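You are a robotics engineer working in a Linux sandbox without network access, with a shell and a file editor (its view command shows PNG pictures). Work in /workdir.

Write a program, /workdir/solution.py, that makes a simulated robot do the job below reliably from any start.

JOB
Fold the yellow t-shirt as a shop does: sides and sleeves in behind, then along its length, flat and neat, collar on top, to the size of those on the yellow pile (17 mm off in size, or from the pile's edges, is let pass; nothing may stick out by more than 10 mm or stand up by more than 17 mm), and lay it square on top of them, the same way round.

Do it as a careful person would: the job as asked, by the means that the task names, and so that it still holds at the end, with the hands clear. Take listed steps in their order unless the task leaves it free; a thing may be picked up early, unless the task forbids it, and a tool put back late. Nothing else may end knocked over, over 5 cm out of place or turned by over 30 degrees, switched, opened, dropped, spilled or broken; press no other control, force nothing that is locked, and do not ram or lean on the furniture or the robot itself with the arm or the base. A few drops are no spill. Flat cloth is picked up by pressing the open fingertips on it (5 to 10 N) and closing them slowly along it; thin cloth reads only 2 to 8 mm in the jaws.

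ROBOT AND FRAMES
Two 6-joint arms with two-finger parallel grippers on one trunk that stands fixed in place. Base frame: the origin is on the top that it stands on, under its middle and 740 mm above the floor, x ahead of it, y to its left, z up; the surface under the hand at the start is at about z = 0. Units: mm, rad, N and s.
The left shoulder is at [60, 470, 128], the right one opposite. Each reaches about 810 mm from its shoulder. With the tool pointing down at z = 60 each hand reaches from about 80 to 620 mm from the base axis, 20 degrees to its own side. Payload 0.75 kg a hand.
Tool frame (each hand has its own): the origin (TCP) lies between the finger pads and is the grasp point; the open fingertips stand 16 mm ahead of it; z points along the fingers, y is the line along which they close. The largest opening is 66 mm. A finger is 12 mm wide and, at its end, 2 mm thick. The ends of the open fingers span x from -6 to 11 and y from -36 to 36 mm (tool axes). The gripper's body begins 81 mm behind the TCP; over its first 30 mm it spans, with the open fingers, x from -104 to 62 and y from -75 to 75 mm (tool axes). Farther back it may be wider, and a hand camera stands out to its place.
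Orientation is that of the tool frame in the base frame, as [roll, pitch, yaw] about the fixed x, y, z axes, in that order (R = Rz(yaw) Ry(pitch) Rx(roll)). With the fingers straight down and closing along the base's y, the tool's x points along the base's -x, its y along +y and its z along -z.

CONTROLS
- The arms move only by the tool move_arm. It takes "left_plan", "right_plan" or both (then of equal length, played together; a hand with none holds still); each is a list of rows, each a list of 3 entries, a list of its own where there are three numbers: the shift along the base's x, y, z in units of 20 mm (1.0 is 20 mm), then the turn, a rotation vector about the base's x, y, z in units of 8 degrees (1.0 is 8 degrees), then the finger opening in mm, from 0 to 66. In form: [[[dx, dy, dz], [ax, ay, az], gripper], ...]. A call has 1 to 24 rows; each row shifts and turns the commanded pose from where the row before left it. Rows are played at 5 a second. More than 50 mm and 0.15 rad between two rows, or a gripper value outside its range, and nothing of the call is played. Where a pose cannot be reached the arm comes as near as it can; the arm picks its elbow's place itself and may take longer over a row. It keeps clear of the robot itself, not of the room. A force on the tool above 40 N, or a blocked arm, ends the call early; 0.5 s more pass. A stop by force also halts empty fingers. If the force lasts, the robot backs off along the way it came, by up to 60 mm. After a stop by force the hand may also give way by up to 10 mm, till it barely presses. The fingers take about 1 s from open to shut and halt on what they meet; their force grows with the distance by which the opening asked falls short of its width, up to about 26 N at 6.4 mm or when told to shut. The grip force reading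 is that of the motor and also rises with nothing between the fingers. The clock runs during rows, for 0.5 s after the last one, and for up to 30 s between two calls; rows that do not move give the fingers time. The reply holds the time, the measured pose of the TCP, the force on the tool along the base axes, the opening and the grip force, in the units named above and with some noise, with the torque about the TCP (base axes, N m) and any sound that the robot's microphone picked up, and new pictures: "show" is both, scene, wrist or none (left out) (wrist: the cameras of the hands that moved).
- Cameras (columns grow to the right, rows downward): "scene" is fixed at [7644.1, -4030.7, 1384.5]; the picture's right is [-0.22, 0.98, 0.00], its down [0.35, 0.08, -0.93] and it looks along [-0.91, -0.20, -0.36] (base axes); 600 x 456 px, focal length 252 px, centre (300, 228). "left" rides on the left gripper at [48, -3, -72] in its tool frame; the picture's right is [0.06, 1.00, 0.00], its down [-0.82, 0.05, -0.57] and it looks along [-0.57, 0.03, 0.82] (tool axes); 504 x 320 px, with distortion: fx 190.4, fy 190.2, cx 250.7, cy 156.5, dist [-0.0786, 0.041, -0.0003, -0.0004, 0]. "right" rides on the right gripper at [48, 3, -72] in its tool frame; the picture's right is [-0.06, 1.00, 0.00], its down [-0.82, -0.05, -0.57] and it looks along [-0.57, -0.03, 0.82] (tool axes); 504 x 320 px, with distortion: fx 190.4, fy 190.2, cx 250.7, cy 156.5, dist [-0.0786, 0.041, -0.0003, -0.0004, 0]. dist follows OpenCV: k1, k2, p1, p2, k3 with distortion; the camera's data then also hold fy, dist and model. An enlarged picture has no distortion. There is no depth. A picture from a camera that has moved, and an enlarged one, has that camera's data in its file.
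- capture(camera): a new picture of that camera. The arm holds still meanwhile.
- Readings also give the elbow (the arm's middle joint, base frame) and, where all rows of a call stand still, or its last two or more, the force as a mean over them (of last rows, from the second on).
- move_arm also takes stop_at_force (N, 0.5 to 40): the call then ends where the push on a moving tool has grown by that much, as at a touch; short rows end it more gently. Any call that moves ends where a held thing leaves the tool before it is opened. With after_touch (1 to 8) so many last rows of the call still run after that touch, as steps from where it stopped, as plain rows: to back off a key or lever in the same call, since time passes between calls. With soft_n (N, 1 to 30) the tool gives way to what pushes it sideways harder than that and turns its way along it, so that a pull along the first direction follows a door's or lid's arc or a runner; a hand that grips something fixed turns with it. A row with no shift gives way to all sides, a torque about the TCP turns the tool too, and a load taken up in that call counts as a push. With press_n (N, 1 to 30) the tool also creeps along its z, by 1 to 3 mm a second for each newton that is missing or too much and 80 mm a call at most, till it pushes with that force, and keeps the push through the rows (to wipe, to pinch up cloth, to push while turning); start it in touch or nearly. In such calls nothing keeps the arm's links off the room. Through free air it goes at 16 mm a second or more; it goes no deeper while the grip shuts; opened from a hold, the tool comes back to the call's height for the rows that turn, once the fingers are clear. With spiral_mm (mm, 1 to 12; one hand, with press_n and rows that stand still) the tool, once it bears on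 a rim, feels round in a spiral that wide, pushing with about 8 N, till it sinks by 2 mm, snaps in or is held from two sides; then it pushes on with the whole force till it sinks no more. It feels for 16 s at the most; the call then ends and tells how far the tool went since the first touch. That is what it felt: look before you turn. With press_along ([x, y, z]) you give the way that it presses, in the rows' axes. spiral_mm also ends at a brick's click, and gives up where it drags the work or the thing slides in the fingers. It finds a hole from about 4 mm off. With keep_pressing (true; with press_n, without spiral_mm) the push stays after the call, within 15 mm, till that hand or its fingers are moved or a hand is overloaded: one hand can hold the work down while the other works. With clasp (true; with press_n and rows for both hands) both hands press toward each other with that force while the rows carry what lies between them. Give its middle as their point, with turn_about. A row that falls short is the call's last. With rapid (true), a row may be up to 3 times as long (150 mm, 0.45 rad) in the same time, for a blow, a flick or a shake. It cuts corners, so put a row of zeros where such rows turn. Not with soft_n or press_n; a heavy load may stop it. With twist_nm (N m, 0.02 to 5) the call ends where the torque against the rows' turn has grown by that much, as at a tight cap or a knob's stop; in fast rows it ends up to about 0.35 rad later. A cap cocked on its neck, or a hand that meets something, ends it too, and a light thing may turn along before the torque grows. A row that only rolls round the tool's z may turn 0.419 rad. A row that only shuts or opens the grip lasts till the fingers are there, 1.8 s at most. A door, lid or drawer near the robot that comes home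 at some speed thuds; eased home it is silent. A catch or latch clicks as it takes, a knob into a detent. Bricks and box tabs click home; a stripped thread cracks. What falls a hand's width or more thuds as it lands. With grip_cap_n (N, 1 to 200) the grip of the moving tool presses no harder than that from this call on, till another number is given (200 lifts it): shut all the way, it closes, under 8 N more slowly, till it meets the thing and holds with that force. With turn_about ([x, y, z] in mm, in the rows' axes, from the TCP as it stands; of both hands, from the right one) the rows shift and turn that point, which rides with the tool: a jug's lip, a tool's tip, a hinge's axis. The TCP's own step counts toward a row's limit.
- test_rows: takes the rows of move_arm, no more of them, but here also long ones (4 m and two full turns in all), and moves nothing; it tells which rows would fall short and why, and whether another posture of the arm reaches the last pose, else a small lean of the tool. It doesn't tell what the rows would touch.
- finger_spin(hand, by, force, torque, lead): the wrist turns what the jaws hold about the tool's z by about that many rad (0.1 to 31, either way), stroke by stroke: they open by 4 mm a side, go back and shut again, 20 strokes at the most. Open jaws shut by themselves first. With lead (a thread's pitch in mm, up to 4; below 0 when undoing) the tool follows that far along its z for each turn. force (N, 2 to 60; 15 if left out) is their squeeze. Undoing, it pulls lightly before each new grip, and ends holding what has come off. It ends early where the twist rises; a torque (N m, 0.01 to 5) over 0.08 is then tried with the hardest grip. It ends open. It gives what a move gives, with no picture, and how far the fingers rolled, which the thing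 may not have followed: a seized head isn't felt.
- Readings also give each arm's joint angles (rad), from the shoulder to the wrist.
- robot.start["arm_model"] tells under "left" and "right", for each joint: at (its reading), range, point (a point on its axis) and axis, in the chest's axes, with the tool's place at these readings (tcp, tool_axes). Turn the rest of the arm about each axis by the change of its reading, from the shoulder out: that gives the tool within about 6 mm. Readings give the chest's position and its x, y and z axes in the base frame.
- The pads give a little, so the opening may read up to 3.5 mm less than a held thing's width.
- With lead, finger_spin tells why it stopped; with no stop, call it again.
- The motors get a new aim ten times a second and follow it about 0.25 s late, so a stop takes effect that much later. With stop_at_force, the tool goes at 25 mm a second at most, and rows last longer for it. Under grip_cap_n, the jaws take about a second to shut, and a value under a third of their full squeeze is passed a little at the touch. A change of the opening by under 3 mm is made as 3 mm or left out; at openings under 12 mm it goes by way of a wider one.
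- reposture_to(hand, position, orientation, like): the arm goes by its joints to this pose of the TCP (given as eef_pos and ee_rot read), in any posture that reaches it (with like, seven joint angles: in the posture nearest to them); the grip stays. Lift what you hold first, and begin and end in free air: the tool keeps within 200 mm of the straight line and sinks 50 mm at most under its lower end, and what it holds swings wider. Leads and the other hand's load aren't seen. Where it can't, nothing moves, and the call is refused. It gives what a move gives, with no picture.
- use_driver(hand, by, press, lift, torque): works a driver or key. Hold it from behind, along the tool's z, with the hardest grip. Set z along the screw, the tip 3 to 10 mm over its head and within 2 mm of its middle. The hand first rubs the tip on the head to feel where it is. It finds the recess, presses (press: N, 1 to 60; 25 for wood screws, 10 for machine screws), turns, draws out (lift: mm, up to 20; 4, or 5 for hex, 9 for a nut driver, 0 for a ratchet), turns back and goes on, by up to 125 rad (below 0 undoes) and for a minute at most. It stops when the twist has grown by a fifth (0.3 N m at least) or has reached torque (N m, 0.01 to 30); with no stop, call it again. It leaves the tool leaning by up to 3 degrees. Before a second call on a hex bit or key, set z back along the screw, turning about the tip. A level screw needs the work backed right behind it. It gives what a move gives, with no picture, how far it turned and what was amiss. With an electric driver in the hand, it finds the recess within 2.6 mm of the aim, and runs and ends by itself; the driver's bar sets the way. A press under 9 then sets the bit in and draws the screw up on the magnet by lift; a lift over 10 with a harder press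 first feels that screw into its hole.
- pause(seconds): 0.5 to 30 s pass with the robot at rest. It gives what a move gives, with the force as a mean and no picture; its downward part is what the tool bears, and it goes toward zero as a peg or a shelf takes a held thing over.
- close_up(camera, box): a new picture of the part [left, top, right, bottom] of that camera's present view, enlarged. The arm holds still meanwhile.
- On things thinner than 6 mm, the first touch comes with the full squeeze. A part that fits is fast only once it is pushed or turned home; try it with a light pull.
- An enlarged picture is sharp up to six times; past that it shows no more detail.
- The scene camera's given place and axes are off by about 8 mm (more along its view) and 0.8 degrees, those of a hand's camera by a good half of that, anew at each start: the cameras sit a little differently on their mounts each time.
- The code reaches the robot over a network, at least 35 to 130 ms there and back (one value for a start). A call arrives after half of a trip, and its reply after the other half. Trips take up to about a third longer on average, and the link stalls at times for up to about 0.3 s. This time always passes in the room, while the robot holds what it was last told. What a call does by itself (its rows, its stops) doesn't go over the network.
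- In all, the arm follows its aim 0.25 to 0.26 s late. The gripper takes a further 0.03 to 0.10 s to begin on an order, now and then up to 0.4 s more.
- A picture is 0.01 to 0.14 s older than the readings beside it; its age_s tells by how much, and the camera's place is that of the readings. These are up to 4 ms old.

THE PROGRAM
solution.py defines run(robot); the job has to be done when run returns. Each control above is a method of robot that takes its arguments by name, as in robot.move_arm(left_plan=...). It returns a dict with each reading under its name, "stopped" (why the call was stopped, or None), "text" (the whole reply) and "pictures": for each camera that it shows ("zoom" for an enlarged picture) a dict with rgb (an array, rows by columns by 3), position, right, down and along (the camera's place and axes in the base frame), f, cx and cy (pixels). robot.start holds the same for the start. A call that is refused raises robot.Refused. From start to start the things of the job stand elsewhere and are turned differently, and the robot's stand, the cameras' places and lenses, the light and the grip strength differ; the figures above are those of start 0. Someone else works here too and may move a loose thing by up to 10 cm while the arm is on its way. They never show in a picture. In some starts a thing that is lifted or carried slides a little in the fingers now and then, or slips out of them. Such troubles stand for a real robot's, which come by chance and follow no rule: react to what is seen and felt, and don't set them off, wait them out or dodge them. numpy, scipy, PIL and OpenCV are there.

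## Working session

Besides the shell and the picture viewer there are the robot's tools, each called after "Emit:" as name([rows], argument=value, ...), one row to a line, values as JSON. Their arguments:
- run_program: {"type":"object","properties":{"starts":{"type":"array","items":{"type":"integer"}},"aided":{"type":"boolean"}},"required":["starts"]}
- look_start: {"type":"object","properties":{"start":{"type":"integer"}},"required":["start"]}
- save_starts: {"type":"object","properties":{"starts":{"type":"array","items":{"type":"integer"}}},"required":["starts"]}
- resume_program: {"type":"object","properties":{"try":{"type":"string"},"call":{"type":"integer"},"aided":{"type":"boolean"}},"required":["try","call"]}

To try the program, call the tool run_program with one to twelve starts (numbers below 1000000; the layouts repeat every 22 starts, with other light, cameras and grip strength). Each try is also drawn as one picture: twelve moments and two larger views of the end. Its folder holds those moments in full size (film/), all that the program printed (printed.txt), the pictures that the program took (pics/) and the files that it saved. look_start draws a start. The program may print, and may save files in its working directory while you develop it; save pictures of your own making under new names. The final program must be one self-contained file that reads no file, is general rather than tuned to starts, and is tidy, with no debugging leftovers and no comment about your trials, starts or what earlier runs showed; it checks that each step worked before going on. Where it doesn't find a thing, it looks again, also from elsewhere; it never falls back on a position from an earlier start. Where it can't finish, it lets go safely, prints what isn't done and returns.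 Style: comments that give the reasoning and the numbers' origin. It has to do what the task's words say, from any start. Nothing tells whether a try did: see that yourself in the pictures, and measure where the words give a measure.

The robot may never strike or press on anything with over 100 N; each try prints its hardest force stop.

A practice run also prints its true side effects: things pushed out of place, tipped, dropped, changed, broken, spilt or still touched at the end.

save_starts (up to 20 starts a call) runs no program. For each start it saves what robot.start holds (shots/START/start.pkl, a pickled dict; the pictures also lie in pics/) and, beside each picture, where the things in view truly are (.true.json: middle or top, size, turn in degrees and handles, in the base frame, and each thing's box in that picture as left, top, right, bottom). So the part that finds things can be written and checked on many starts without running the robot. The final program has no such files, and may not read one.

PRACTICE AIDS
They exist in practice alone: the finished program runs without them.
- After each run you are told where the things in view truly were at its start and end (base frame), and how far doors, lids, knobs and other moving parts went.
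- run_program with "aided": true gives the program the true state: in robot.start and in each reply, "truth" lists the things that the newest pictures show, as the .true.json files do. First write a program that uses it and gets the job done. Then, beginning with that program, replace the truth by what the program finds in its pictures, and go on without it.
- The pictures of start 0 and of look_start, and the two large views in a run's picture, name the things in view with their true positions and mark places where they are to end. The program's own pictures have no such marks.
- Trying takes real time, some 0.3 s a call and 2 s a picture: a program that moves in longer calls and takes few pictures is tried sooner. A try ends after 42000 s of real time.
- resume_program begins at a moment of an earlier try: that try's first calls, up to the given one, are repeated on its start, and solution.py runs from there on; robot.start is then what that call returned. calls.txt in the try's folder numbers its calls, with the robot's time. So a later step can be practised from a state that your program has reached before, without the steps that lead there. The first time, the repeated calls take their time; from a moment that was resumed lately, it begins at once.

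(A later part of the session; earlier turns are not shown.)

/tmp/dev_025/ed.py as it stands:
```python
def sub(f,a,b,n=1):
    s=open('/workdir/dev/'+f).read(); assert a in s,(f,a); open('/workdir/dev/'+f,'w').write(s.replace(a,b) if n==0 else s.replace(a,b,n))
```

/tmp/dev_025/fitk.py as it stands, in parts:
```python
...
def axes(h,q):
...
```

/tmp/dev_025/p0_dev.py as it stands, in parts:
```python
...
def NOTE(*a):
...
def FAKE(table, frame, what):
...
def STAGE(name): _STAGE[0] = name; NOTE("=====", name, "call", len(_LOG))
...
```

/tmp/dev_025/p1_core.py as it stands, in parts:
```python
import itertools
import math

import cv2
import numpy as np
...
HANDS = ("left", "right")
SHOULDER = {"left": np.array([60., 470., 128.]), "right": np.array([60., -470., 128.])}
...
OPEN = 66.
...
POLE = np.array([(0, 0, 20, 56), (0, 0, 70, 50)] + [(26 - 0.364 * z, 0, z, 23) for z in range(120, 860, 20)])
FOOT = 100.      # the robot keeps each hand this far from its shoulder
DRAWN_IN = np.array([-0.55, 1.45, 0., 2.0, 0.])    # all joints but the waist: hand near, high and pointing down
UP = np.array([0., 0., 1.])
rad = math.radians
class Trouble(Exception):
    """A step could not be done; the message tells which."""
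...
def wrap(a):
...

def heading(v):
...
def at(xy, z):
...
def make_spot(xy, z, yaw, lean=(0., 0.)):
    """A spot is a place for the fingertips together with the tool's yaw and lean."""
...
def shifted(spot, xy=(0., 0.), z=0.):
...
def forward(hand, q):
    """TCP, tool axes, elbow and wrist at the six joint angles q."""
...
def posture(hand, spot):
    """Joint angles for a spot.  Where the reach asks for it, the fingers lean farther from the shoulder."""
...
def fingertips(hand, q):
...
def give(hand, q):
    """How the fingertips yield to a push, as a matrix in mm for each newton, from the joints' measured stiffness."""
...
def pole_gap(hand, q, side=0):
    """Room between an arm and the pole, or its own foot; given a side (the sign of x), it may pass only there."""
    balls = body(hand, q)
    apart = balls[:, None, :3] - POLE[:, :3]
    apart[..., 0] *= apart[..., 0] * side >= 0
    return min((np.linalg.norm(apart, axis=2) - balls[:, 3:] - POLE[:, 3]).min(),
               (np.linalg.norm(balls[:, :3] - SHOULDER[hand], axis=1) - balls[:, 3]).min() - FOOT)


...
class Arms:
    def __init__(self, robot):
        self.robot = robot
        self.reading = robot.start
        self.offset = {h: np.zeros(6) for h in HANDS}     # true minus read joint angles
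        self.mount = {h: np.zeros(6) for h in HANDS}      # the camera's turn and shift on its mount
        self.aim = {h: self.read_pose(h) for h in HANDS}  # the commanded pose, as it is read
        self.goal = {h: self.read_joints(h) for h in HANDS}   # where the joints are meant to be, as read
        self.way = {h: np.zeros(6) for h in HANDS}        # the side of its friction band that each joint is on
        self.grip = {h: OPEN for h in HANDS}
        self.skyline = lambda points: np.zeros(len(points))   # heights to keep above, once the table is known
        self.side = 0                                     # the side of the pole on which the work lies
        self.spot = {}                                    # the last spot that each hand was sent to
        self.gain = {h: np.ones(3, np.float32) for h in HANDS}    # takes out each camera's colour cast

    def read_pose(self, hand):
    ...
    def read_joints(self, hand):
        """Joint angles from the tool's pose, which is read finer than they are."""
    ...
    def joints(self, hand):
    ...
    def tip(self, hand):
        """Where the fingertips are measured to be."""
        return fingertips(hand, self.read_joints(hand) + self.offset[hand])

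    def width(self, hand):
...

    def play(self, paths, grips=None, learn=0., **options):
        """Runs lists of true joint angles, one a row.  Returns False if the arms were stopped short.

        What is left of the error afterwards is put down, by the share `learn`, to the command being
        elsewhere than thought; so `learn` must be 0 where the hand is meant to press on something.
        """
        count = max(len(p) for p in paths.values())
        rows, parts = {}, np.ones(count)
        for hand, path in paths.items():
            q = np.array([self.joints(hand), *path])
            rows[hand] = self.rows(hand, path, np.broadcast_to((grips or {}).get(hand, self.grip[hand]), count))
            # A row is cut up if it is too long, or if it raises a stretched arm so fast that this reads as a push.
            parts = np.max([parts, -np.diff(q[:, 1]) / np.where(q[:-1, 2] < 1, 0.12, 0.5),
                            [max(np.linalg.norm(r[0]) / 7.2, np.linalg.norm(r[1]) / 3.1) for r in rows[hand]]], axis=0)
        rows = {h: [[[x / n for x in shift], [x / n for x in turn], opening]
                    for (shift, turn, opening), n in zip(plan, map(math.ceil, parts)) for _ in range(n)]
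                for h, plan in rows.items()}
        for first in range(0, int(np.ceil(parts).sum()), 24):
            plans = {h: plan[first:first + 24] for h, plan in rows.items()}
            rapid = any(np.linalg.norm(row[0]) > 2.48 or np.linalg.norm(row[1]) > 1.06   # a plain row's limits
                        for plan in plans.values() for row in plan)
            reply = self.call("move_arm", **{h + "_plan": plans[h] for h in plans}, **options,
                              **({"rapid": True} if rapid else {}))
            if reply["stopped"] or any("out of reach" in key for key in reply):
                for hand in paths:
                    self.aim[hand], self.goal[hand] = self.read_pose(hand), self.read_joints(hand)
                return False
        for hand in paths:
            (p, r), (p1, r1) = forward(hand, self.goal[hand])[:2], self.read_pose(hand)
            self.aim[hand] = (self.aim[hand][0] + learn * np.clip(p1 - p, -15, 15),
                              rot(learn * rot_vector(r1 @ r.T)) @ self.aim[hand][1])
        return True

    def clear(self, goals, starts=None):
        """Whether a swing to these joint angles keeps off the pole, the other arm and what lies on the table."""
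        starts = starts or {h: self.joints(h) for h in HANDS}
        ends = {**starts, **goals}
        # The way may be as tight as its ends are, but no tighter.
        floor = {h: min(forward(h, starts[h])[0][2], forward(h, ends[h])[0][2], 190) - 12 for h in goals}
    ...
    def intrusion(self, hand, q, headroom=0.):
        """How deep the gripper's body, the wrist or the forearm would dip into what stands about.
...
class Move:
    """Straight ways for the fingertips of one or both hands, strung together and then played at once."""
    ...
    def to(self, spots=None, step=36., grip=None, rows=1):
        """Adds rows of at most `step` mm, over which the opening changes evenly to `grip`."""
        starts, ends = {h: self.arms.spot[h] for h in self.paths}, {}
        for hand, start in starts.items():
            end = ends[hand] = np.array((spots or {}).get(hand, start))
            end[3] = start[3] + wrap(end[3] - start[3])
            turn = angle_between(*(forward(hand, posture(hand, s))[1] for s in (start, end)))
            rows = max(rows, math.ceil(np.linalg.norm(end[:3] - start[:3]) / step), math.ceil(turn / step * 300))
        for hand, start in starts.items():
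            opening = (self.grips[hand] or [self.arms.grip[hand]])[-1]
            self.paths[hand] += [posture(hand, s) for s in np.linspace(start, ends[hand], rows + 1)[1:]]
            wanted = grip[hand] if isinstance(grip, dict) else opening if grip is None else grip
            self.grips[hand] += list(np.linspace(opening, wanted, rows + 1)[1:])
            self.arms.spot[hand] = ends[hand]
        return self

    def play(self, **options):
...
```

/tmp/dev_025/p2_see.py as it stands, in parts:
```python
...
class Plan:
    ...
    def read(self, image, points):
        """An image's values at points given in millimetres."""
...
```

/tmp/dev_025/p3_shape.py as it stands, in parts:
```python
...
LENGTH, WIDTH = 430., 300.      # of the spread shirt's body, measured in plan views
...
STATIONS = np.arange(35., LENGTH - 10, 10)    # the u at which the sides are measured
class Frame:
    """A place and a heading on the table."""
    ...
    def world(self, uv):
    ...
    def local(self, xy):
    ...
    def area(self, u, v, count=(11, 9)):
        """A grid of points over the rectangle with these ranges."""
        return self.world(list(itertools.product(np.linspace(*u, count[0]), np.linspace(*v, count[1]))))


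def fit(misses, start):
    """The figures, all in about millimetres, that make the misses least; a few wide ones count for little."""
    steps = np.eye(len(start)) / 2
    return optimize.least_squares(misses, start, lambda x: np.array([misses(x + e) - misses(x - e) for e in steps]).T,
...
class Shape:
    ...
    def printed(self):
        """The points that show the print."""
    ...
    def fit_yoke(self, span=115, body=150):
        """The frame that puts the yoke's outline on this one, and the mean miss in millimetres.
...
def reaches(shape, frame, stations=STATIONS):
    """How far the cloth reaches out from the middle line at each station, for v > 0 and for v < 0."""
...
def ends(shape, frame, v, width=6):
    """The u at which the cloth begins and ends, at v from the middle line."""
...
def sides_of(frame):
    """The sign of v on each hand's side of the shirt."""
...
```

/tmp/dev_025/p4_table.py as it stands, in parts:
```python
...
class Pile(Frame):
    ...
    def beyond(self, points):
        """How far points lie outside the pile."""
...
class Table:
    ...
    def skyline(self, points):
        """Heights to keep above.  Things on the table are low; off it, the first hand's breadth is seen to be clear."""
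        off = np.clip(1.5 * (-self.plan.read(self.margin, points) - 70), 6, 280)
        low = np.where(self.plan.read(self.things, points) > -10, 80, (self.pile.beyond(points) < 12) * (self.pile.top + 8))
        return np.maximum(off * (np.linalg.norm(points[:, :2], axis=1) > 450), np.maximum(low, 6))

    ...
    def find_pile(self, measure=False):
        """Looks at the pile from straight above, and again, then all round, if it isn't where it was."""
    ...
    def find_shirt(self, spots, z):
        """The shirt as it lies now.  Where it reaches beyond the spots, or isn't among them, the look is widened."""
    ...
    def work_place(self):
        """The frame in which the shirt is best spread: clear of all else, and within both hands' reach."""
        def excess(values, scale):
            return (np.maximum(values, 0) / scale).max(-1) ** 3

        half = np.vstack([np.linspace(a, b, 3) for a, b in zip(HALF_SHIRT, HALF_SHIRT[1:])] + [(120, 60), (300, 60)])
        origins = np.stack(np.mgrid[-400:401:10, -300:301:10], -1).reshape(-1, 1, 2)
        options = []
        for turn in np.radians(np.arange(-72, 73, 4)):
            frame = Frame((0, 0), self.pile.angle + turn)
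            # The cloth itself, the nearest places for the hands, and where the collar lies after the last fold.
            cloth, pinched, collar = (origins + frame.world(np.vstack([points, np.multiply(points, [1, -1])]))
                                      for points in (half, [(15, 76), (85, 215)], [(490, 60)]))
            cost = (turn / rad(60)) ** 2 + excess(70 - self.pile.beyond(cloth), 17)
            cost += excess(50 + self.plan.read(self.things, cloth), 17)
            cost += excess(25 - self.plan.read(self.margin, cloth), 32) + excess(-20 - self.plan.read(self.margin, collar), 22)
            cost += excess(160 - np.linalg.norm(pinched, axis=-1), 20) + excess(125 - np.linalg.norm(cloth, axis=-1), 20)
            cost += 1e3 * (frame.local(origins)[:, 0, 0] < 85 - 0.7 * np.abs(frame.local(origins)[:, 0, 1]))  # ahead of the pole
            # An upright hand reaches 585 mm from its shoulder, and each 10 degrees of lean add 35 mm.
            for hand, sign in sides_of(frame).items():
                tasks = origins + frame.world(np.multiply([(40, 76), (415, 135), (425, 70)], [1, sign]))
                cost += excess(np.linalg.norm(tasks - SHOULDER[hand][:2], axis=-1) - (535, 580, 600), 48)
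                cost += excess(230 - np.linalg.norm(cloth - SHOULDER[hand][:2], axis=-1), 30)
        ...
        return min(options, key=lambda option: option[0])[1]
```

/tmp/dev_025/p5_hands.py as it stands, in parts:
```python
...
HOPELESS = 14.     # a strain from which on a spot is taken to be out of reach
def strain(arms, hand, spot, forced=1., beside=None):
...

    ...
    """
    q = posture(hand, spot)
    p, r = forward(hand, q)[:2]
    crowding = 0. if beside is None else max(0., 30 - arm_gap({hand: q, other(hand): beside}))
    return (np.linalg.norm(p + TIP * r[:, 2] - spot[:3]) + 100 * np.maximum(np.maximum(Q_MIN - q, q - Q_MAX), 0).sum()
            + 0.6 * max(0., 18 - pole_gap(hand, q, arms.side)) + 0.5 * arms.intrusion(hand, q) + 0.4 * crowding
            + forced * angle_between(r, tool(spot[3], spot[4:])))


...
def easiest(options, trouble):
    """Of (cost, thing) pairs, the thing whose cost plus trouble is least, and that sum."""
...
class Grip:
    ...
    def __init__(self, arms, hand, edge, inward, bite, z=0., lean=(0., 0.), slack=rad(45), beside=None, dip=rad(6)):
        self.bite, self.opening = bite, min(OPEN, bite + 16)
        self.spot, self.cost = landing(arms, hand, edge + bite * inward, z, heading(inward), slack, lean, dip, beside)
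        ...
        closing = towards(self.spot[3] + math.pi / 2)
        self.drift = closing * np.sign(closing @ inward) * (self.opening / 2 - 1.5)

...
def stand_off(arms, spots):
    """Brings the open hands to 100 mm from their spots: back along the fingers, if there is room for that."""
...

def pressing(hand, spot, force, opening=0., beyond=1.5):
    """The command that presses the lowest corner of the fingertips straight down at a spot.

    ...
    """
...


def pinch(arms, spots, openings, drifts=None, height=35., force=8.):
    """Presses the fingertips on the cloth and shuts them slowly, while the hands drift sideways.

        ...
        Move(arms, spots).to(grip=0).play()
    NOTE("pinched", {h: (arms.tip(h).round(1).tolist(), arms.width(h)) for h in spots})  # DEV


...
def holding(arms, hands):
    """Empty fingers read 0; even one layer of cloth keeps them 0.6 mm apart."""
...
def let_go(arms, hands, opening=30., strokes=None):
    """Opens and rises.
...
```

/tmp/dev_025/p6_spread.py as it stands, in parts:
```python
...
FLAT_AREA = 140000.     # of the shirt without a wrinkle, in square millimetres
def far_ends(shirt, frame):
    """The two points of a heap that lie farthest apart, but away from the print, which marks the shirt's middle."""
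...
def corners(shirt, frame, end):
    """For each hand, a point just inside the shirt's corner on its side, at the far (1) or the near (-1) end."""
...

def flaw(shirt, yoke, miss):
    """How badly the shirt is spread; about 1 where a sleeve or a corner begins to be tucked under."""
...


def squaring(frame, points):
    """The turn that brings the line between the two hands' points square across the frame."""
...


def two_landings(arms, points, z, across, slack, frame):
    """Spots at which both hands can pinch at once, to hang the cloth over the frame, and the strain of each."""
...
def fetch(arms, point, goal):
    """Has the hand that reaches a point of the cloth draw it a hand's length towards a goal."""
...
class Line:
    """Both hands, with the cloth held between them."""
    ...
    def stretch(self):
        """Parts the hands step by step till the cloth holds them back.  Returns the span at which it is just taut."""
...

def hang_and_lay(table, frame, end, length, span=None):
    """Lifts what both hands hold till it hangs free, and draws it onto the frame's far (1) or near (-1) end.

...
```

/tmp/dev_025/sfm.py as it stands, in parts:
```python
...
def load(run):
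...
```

```bash
cd /workdir/dev && cat > t45.py <<'E'
import pickle,glob,numpy as np,sys
for f in sorted(glob.glob('../runs/%s*/log.pkl'%(sys.argv[1] if len(sys.argv)>1 else ''))):
    try: L,K=pickle.load(open(f,'rb'))
    except Exception as e: continue
    last={}; touched=False
    for k,(c,a,r) in enumerate(L):
        if min(r.get('left_eef_pos',[0,0,999])[2],r.get('right_eef_pos',[0,0,999])[2])<45: touched=True
        for t in r.get('truth') or []:
            n=t['name']
            if n.startswith('folded') and t['centre'][2]>45 or (n=='yellow t-shirt' and not touched) or n=='tape roll':
                p=np.array(t['centre'][:2])
                if n in last and np.linalg.norm(p-last[n][0])>12: print(f.split('/')[2],n,last[n],'->',p,k+1,r.get('time_s'))
                last[n]=(p,k+1)
E
python3 t45.py | head -30; sed -n '/===== length/,/^seen/p' ../runs/025_start21/log.txt | grep -A2 '#393' | cut -c1-250
```

```text
010_start189 yellow t-shirt (array([196.,  89.]), 42) -> [332.  62.] 43 47.1
010_start255 yellow t-shirt (array([196.,  90.]), 42) -> [354.  46.] 43 51.6
025_start0 folded yellow t-shirt (array([ 167., -211.]), 676) -> [ 156. -219.] 686 None
#393 t=320.5 wall=1630  |l n=15 [175.6 226.   38.9] e=[-347.   78.  -20.] w=0.0 Fz=-0.6 |r n=15 [139.2  86.9  39.8] e=[-349.   85.  -15.] w=3.2 Fz=-1.6 STOPPED stopped in row 4 (left hand): the held thing left the tool; the comman
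   way 24 0.1
#394 t=323.9 wall=1674  |l n=14 [560.  132.4  21.7] e=[-0. -1. -2.] w=0.0 Fz=0.4 |r n=14 [528.2  -6.5  27.6] e=[0. 1. 3.] w=3.2 Fz=3.5
```

```bash
cd /workdir/dev && python3 - <<'E'
from ed import sub
# foot
sub('p1_core.py','FOOT = 100.      # the robot keeps each hand this far from its shoulder','FOOT = 130.      # test_rows shows that the robot keeps each hand this far from the middle of its arm\'s foot')
sub('p1_core.py','balls[:, :3] - SHOULDER[hand], axis=1)','balls[:, :3] - at(SHOULDER[hand], 0), axis=1)')
sub('p4_table.py','''        return np.maximum(off * (np.linalg.norm(points[:, :2], axis=1) > 450), np.maximum(low, 6))''',
'''        foot = 170 * (np.linalg.norm(np.abs(points[:, :2] - (SHOULDER["left"][0], 0)) - (0, SHOULDER["left"][1]), axis=1) < 58)
        return np.max([off * (np.linalg.norm(points[:, :2], axis=1) > 450), low, foot], axis=0).clip(6)''')
# felt height
sub('p1_core.py','''        self.spot = {} ''','''        self.floor = {h: 1. for h in HANDS}               # the height at which each hand has felt the table
        self.spot = {} ''')
sub('p1_core.py','''        return fingertips(hand, self.read_joints(hand) + self.offset[hand])''','''        return fingertips(hand, self.read_joints(hand) + self.offset[hand]) - self.floor[hand] * UP''')
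sub('p1_core.py','''            self.paths[hand] += [posture(hand, s) for s in np.linspace(start, ends[hand], rows + 1)[1:]]''',
'''            self.paths[hand] += [posture(hand, shifted(s, z=self.arms.floor[hand]))
                                 for s in np.linspace(start, ends[hand], rows + 1)[1:]]''')
sub('p5_hands.py','''    q = posture(hand, spot)
    x, y = forward(hand, q)[1][2, :2]
    corner = max(6 * x, -11 * x) + abs(y) * opening / 2     # a finger's end spans -6 to 11 mm along the tool's x
    yielding = give(hand, q)[2]
    way = -yielding * (force + beyond / yielding[2])
    return shifted(spot, way, way[2] + corner)
''','''    q = posture(hand, spot)
    yielding = give(hand, q)[2]
    way = -yielding * (force + beyond / yielding[2])
    return shifted(spot, way, way[2] + corner_drop(hand, q, opening))
''')
sub('p5_hands.py','''def pressing(''','''def corner_drop(hand, q, opening=0.):
    """How far the fingertips' lowest corner lies under their middle: their ends span -6 to 11 mm along the tool's x."""
    x, y = forward(hand, q)[1][2, :2]
    return max(6 * x, -11 * x) + abs(y) * opening / 2


def pressing(''')
sub('p5_hands.py','''    NOTE("pinched", {h: (arms.tip(h).round(1).tolist(), arms.width(h)) for h in spots})  # DEV
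''','''    NOTE("pinched", {h: (arms.tip(h).round(1).tolist(), arms.width(h), round(arms.floor[h], 1)) for h in spots})  # DEV
    for hand, spot in spots.items():
        # Each pinch also tells where the table is.
        felt = arms.tip(hand)[2] - corner_drop(hand, arms.joints(hand)) - spot[2]
        arms.floor[hand] = float(np.clip(arms.floor[hand] + 0.6 * np.clip(felt, -6, 4), -8, 10))
''')
# resume after harmless stops
sub('p1_core.py','''    def play(self, paths, grips=None, learn=0., **options):''','''    def play(self, paths, grips=None, learn=0., again=2, **options):''')
sub('p1_core.py','''        rows, parts = {}, np.ones(count)
''','''        grips = {h: np.broadcast_to((grips or {}).get(h, self.grip[h]), count) for h in paths}
        rows, parts = {}, np.ones(count)
''')
sub('p1_core.py','''self.rows(hand, path, np.broadcast_to((grips or {}).get(hand, self.grip[hand]), count))''','''self.rows(hand, path, grips[hand])''')
sub('p1_core.py','''                    self.aim[hand], self.goal[hand] = self.read_pose(hand), self.read_joints(hand)
                return False
''','''                    self.aim[hand], self.goal[hand] = self.read_pose(hand), self.read_joints(hand)
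                why = reply["stopped"] or ""
                # High in the air it is the joints' friction that has read as a push; and one layer may
                # slip from the jaws while the others stay.  Neither is a reason to give up.
                harmless = ("force" in why and all(self.intrusion(h, self.joints(h), 100) == 0 for h in paths)
                            or "left the tool" in why and holding(self, paths))
                row = re.search(r"row (\\d+)", why)
                if not (harmless and again and row):
                    return False
                done = min(np.searchsorted(np.cumsum(np.ceil(parts)), first + int(row[1])), count - 1)
                return self.play({h: p[done:] for h, p in paths.items()}, {h: g[done:] for h, g in grips.items()},
                                 learn, again - 1, **options)
''')
sub('p1_core.py','import math\n','import math\nimport re\n')
# deeper, dipping grips
sub('p5_hands.py','self.bite, self.opening = bite, min(OPEN, bite + 16)','self.bite, self.opening = bite, min(OPEN, (bite + 16) / math.cos(dip))')
sub('p5_hands.py','* (self.opening / 2 - 1.5)','* (self.opening / 2 - 1.5) * math.cos(dip)')
# work place: sleeves land clear of the pole
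sub('p4_table.py','''            # The cloth itself, the nearest places for the hands, and where the collar lies after the last fold.
            cloth, pinched, collar = (origins + frame.world(np.vstack([points, np.multiply(points, [1, -1])]))
                                      for points in (half, [(15, 76), (85, 215)], [(490, 60)]))''',
'''            # The cloth itself, the nearest places for the hands, and where the hanging sleeves come down.
            cloth, pinched, cuffs = (origins + frame.world(np.vstack([points, np.multiply(points, [1, -1])]))
                                     for points in (half, [(15, 76), (85, 215)], [(-10, 185)]))''')
sub('p4_table.py',''' + excess(-20 - self.plan.read(self.margin, collar), 22)''',''' + excess(105 - np.linalg.norm(cuffs, axis=-1), 22)''')
E
python3 - <<'E'
s=open('/workdir/dev/p6_spread.py').read()
a=s.index('def flaw('); b=s.index('def squaring')
s=s[:a]+'''def flaws(shirt, yoke, miss):
    """How badly the shirt's upper part and its hem are spread; 1 is about what the folding can put up with.

    A sleeve may be tucked in a good deal: it comes out when the side is turned.
    """
    room = reaches(shirt, yoke)
    sleeves, hem = room[:, STATIONS < 170].max(1), room[:, -5:-2].mean(1)
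    NOTE("flaw", (FLAT_AREA - shirt.area) / 15000, miss / 1.7, sleeves, hem, len(shirt.printed()))  # DEV
    return (max(miss / 1.7, (205 - sleeves.min()) / 55, len(shirt.printed()) / 200),
            max((FLAT_AREA - shirt.area) / 15000, (WIDTH + 5 - hem.sum()) / 15, np.ptp(hem) / 65))


'''+s[b:]
a=s.index('def hang_and_lay')
s=s[:a]+'''def hang_and_lay(table, frame, end, length, span=None, drag=0.):
    """Lifts what both hands hold till it hangs free, and draws it onto the frame's far (1) or near (-1) end.

    If the span that makes it taut is not known, that is felt for, and the cloth is shaken out.
    Dragging it some way over the table rolls out corners that have landed tucked under.
    """
    arms, line, way = table.arms, Line(table.arms), end * frame.axes[0]
    turn = squaring(frame, line.held)
    top, rest = max(length + 35, 370), frame.world((LENGTH - 27 if end > 0 else 45, 0))
    centre = rest - way * (0.65 * length + 25)
    lift = Move(arms, HANDS).to({h: make_spot(s, 45, s[3], s[4:]) for h, s in line.held.items()})
    if not (lift.play() and holding(arms, HANDS)):
        Move(arms, HANDS).to({h: make_spot(s, 14, s[3], s[4:]) for h, s in line.held.items()}).play()
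        return False
    move = Move(arms, HANDS).to(line.spots((line.middle + centre) / 2, 0.55 * top, span or line.span + 15, 0.7 * turn)[0], 42)
    move.to(line.spots(centre, top, span or line.span + 30, turn)[0], 42)
    if span is None:
        move.play(learn=1)
        span, move = line.stretch(), Move(arms, HANDS)
        for shift in (50, -50, 50):
            move.to(line.spots(centre + way * shift, top, span - 10, turn)[0], 105 if top < 400 else 55)

    def trouble(place):
        spots, cost = line.spots(place, 12, span, turn)
        return cost + sum(max(0., 45 - table.pile.beyond(spot)) for spot in spots.values())

    rest = easiest([(np.hypot(*shift) / 15, rest + np.array(shift) @ frame.axes)
                    for shift in itertools.product(-end * np.arange(0, 91, 30), (-50, -25, 0, 25, 50))], trouble)[0]
    NOTE("rest", frame.local(rest), span)  # DEV
    # What is dragged comes down nearer to the middle between the arms, where both reach it well.
    touch = rest - way * (length + drag) - (0, 0.55 * drag * np.sign(frame.origin[1]))
    for place, z, step in ((touch - 10 * way, top, 42), (touch - 10 * way, top, 42), (touch, length - 15, 42),
                           (rest - 45 * way, 45, 42), (rest, 12, 30)):
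        move.to(line.spots(place, z, span, turn)[0], step, rows=2)
    if not move.play():
        Move(arms, HANDS).to(line.spots(rest, 20, span, turn)[0]).play()
    return True


def spread(table):
    """Gets the shirt to lie flat and face down, with its collar towards the robot.  Returns it and its yoke's frame."""
    arms, frame = table.arms, table.work_place()
    shirt, end, shoulders = table.find_shirt(table.heap, 10), 1, None
    for attempt in range(12):
        heap = shirt.area < 0.42 * FLAT_AREA
        end = -1 if heap else end
        points = far_ends(shirt, frame) if heap else shoulders if end < 0 and shoulders else corners(shirt, frame, end)
        across = heading(points["left"] - points["right"]) if heap else frame.angle
        spots, costs = two_landings(arms, points, 3 if heap else 0, across, rad(90 if heap else 45), frame)
        hard = max(HANDS, key=costs.get)
        if costs[hard] > HOPELESS:
            goal = frame.world((LENGTH / 3, 70 * sides_of(frame)[hard]))
            if not (fetch(arms, points[hard], goal) or fetch(arms, shirt.centre, goal)):
                raise Trouble("the shirt is out of reach")
            shirt = table.find_shirt(Frame((shirt.centre * 2 + goal) / 3, 0).area((-170, 170), (-170, 170)), 8)
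            shoulders = None
            continue
        STAGE(f"hang heap={heap} end={end}")  # DEV
        stand_off(arms, spots)
        pinch(arms, spots, 30 if heap else 28, height=56 if heap else 35, force=6)
        span = np.linalg.norm(points["left"] - points["right"])
        taut = points is shoulders or (end > 0 and abs(span - (WIDTH - 30)) < 35)
        # A shirt that shows its print is turned over by laying the held edge at the other end.
        end = -end if not heap and len(shirt.printed()) > 1800 else end
        laid = hang_and_lay(table, frame, end, 300 if heap else 400 if end > 0 else 380, span + 5 if taut else None, 75 * heap)
        let_go(arms, HANDS, 38, dict.fromkeys(HANDS, 8 * end * frame.axes[0]))
        FAKE(table, frame, "flat")  # DEV
        if heap:
            table.find_pile()     # it may have been moved meanwhile
            frame = table.work_place()
        shirt = table.find_shirt(frame.shirt_spots(), 5)
        yoke, miss = shirt.fit_yoke()
        upper, hem = flaws(shirt, yoke, miss)
        square = miss < 2.2 and abs(wrap(yoke.angle - frame.angle)) < rad(22)
        if square and max(upper, hem) < 0.95 + 0.05 * attempt:
            return shirt, yoke
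        shoulders = {h: yoke.world((60, 125 * sign)) for h, sign in sides_of(yoke).items()} if square else None
        # It is the end that hangs down that comes right.
        if laid:
            end = 1 if end < 0 or (hem < 1 and attempt % 3 == 1) else -1
    raise Trouble("the shirt would not spread out flat")
'''
open('/workdir/dev/p6_spread.py','w').write(s)
from ed import sub
sub('p3_shape.py','''np.linspace(*v, count[1]))))
''','''np.linspace(*v, count[1]))))

    def shirt_spots(self, half=160., sleeves=True):
        """Points over a shirt that lies in this frame."""
        return np.vstack([self.area((-10, 440), (-half, half))] + [self.area((40, 190), (-225, 225), (8, 2))] * sleeves)
''')
E
```

```text
(no output)
```

```bash
cd /workdir/dev; wc -l *.py; cat build.sh; cat x.py; cat p0_dev.py
```

```text
   106 e11.py
    59 e12.py
    11 e13.py
    12 e14.py
     2 ed.py
    58 fake.py
    38 fitk.py
    18 fk.py
     4 k13.py
     5 keys.py
    25 lib2.py
    16 mont.py
    57 off.py
    52 p0_dev.py
   618 p1_core.py
   183 p2_see.py
   126 p3_shape.py
   192 p4_table.py
   223 p5_hands.py
   188 p6_spread.py
   186 p7_fold.py
    52 p8_stack.py
    14 res.py
    94 sfm.py
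    21 states.py
     9 t13.py
    13 t14.py
    15 t15.py
    24 t16.py
    14 t17.py
    33 t18.py
    22 t19.py
    17 t20.py
     8 t21.py
    21 t22.py
    15 t23.py
    19 t24.py
    10 t25.py
    17 t26.py
    15 t27.py
    14 t30.py
    16 t31.py
    10 t32.py
    25 t33.py
    10 t34.py
    11 t35.py
    18 t40.py
    18 t41.py
    21 t42.py
    42 t43.py
    18 t44.py
    13 t45.py
    11 t6.py
    36 x.py
  2875 total
#!/bin/bash
cd /workdir/dev; cat p0_dev.py p[1-8]_*.py "$@" > ../solution.py; python3 -m py_compile ../solution.py; rm -rf ../__pycache__
def VARIANT_ZONES():
    hem, sleeve = (365, 450, .4, 87), (25, 190, -.2, 88)
    tidy = [hem, sleeve, (190, 365, 0, 84)]
    return [([hem, sleeve], tidy, 5), ([hem, (205, 250, 0, 81), sleeve], tidy, 5),
            ([(365, 450, .4, 83), (140, 200, .6, 80)], tidy, 5), ([sleeve, (235, 275, 0, 81), hem], tidy, 5)][_V[0]]
_V = [1]
def final(table, name):
    A, pile = table.arms, table.pile
    hand = min(HANDS, key=lambda h: np.linalg.norm(pile.origin - SHOULDER[h][:2]))
    stand_back(A, other(hand))
    views = table.look(pile.spots(10), 80, hands=[hand], rounds=1, enough=1)
    p, r = forward(hand, A.joints(hand))[:2]
    for s in (70, -70):
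        q = inverse(hand, p + s * r[:, 1], r)
        if reachable(hand, p + s * r[:, 1], r) and pole_gap(hand, q) > 25 and A.clear({hand: q}):
            A.swing({hand: q}, rest=1); views += shoot(A, hand)
    KEEP(name, views); t = TRUTH(A); KEEP(name + "_T", t); KEEP("pile_T", TRUTH(A, "folded yellow t-shirt"))
    if t: NOTE(name, "top", t["top_z"], "local", pile.local(np.array(t["corners"])).round().tolist(), "own", pile.local(np.array(t["own_corners"])).round().tolist(), "neck", pile.local(np.array(t["neck"])))
def run(robot):
    arms = Arms(robot); _V[0] = int(round(robot.start["left_eef_pos"][0] / 3)) % 4; NOTE("variant", _V[0])
    try:
        views = survey(arms)
        NOTE(calibrate(arms, views))
        table = Table(arms, views); NOTE("true pile", TRUTH(arms, "folded yellow t-shirt"))
        shirt, yoke = spread(table)
        shirt, frame = fold_sides(table, shirt, yoke)
        packet, frame = fold_length(table, shirt, frame)
        table.find_pile(); NOTE("true pile", TRUTH(arms, "folded yellow t-shirt"))
        stack(table, packet, frame)
        final(table, "final")
    except Trouble as trouble:
        NOTE("TROUBLE", trouble); print("Not done:", trouble)
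    except Exception:
        import traceback; NOTE("CRASH", traceback.format_exc()); print("crash")
    finally:
        DUMP()
import pickle, time
_LOG = []; _T0 = time.time(); _OUT = []
def NOTE(*a):
    import numpy as np
    with np.printoptions(suppress=True, linewidth=200, precision=2):
        _OUT.append(" ".join(str(x) for x in a))
def TRACE(arms, control, arguments, reply):
    import numpy as np
    r = arms.reading
    _LOG.append((control, {k: v for k, v in arguments.items()}, {k: v for k, v in reply.items() if k != "pictures"}))
    if control in ("capture", "close_up"): return
    s = f"#{len(_LOG)} t={r['time_s']} wall={time.time()-_T0:.0f} " + ",".join(k for k in arguments if "plan" not in k)
    for h in ("left", "right"):
        if h + "_plan" in arguments:
            s += f" |{h[0]} n={len(arguments[h+'_plan'])} {arms.tip(h).round(1)} e={(arms.read_pose(h)[0]-forward(h,arms.goal[h])[0]).round(0)} w={r[h+'_width']} Fz={r[h+'_wrist_force'][2]}"
    if reply.get("stopped"): s += " STOPPED " + str(reply["stopped"])[:70]
    s += "".join(" SHORT " + str(v) for k, v in reply.items() if "out of reach" in k)
    NOTE(s)
_KEEP = {}
def KEEP(name, x): _KEEP[name] = x
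def SHOW(name, rgb):
    import cv2, numpy as np
    cv2.imwrite(f"v_{name}.jpg", np.ascontiguousarray(np.clip(rgb, 0, 255).astype(np.uint8)[..., ::-1]), [1, 93])
def PACK(x):
    if isinstance(x, (list, tuple)): return [PACK(y) for y in x]
    if isinstance(x, dict): return {k: PACK(v) for k, v in x.items()}
    if type(x).__name__ == "View": return {"__view__": {**x.__dict__, "unhidden": None, "layers": None, "rgb": cv2.imencode(".jpg", x.rgb[..., ::-1], [1, 97, cv2.IMWRITE_JPEG_SAMPLING_FACTOR, cv2.IMWRITE_JPEG_SAMPLING_FACTOR_444])[1]}}
    return x
def DUMP():
    open("log.txt", "w").write("\n".join(_OUT) + "\n")
    pickle.dump((_LOG, PACK(_KEEP)), open("log.pkl", "wb"))
def TRUTH(arms, name="yellow t-shirt"):
    for c, a, r in _LOG[::-1]:
        t = [x for x in r.get("truth") or [] if x["name"] == name]
        if t: return max(t, key=lambda x: x["centre"][2])
def CHECK(arms, paths):
    import numpy as np
    n = len(next(iter(paths.values())))
    J = [{h: paths[h][i] if h in paths else arms.joints(h) for h in HANDS} for i in range(n)]
    g = min(arm_gap(j) for j in J); p = min(pole_gap(h, j[h]) for j in J for h in paths); t = max(arms.intrusion(h, j[h]) for j in J for h in paths)
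    m = min(min((j[h] - Q_MIN).min(), (Q_MAX - j[h]).min()) for j in J for h in paths)
    if g < 15 or p < 8 or t > 5 or m < -.03: NOTE(f"TIGHT arms {g:.0f} pole {p:.0f} intrusion {t:.0f} joints {m:.2f}")
def PEEK(arms, hands, what):
    _KEEP.setdefault("peek", []).extend([what, len(_LOG), arms.view(h, (126, 90, 378, 250))] for h in hands)
def FAKE(table, frame, what):
    if type(table.arms.robot).__name__ == "Fake": table.arms.robot.show(frame, what)
_STAGE = ["start"]
def STAGE(name): _STAGE[0] = name; NOTE("=====", name, "call", len(_LOG))
def SEEN(arms, views, shape, z):
    t = TRUTH(arms)
    _KEEP.setdefault("seen", []).append(dict(stage=_STAGE[0], call=len(_LOG), views=list(views), z=z, T=t, outline=shape.outline[::3]))
    NOTE("seen", len(_KEEP["seen"]) - 1, _STAGE[0], "area", round(shape.area), "centre", shape.centre, *(["open", t["lies_open"], "top", t["top_z"], t["own_corners"], t["neck"]] if t else []))
```

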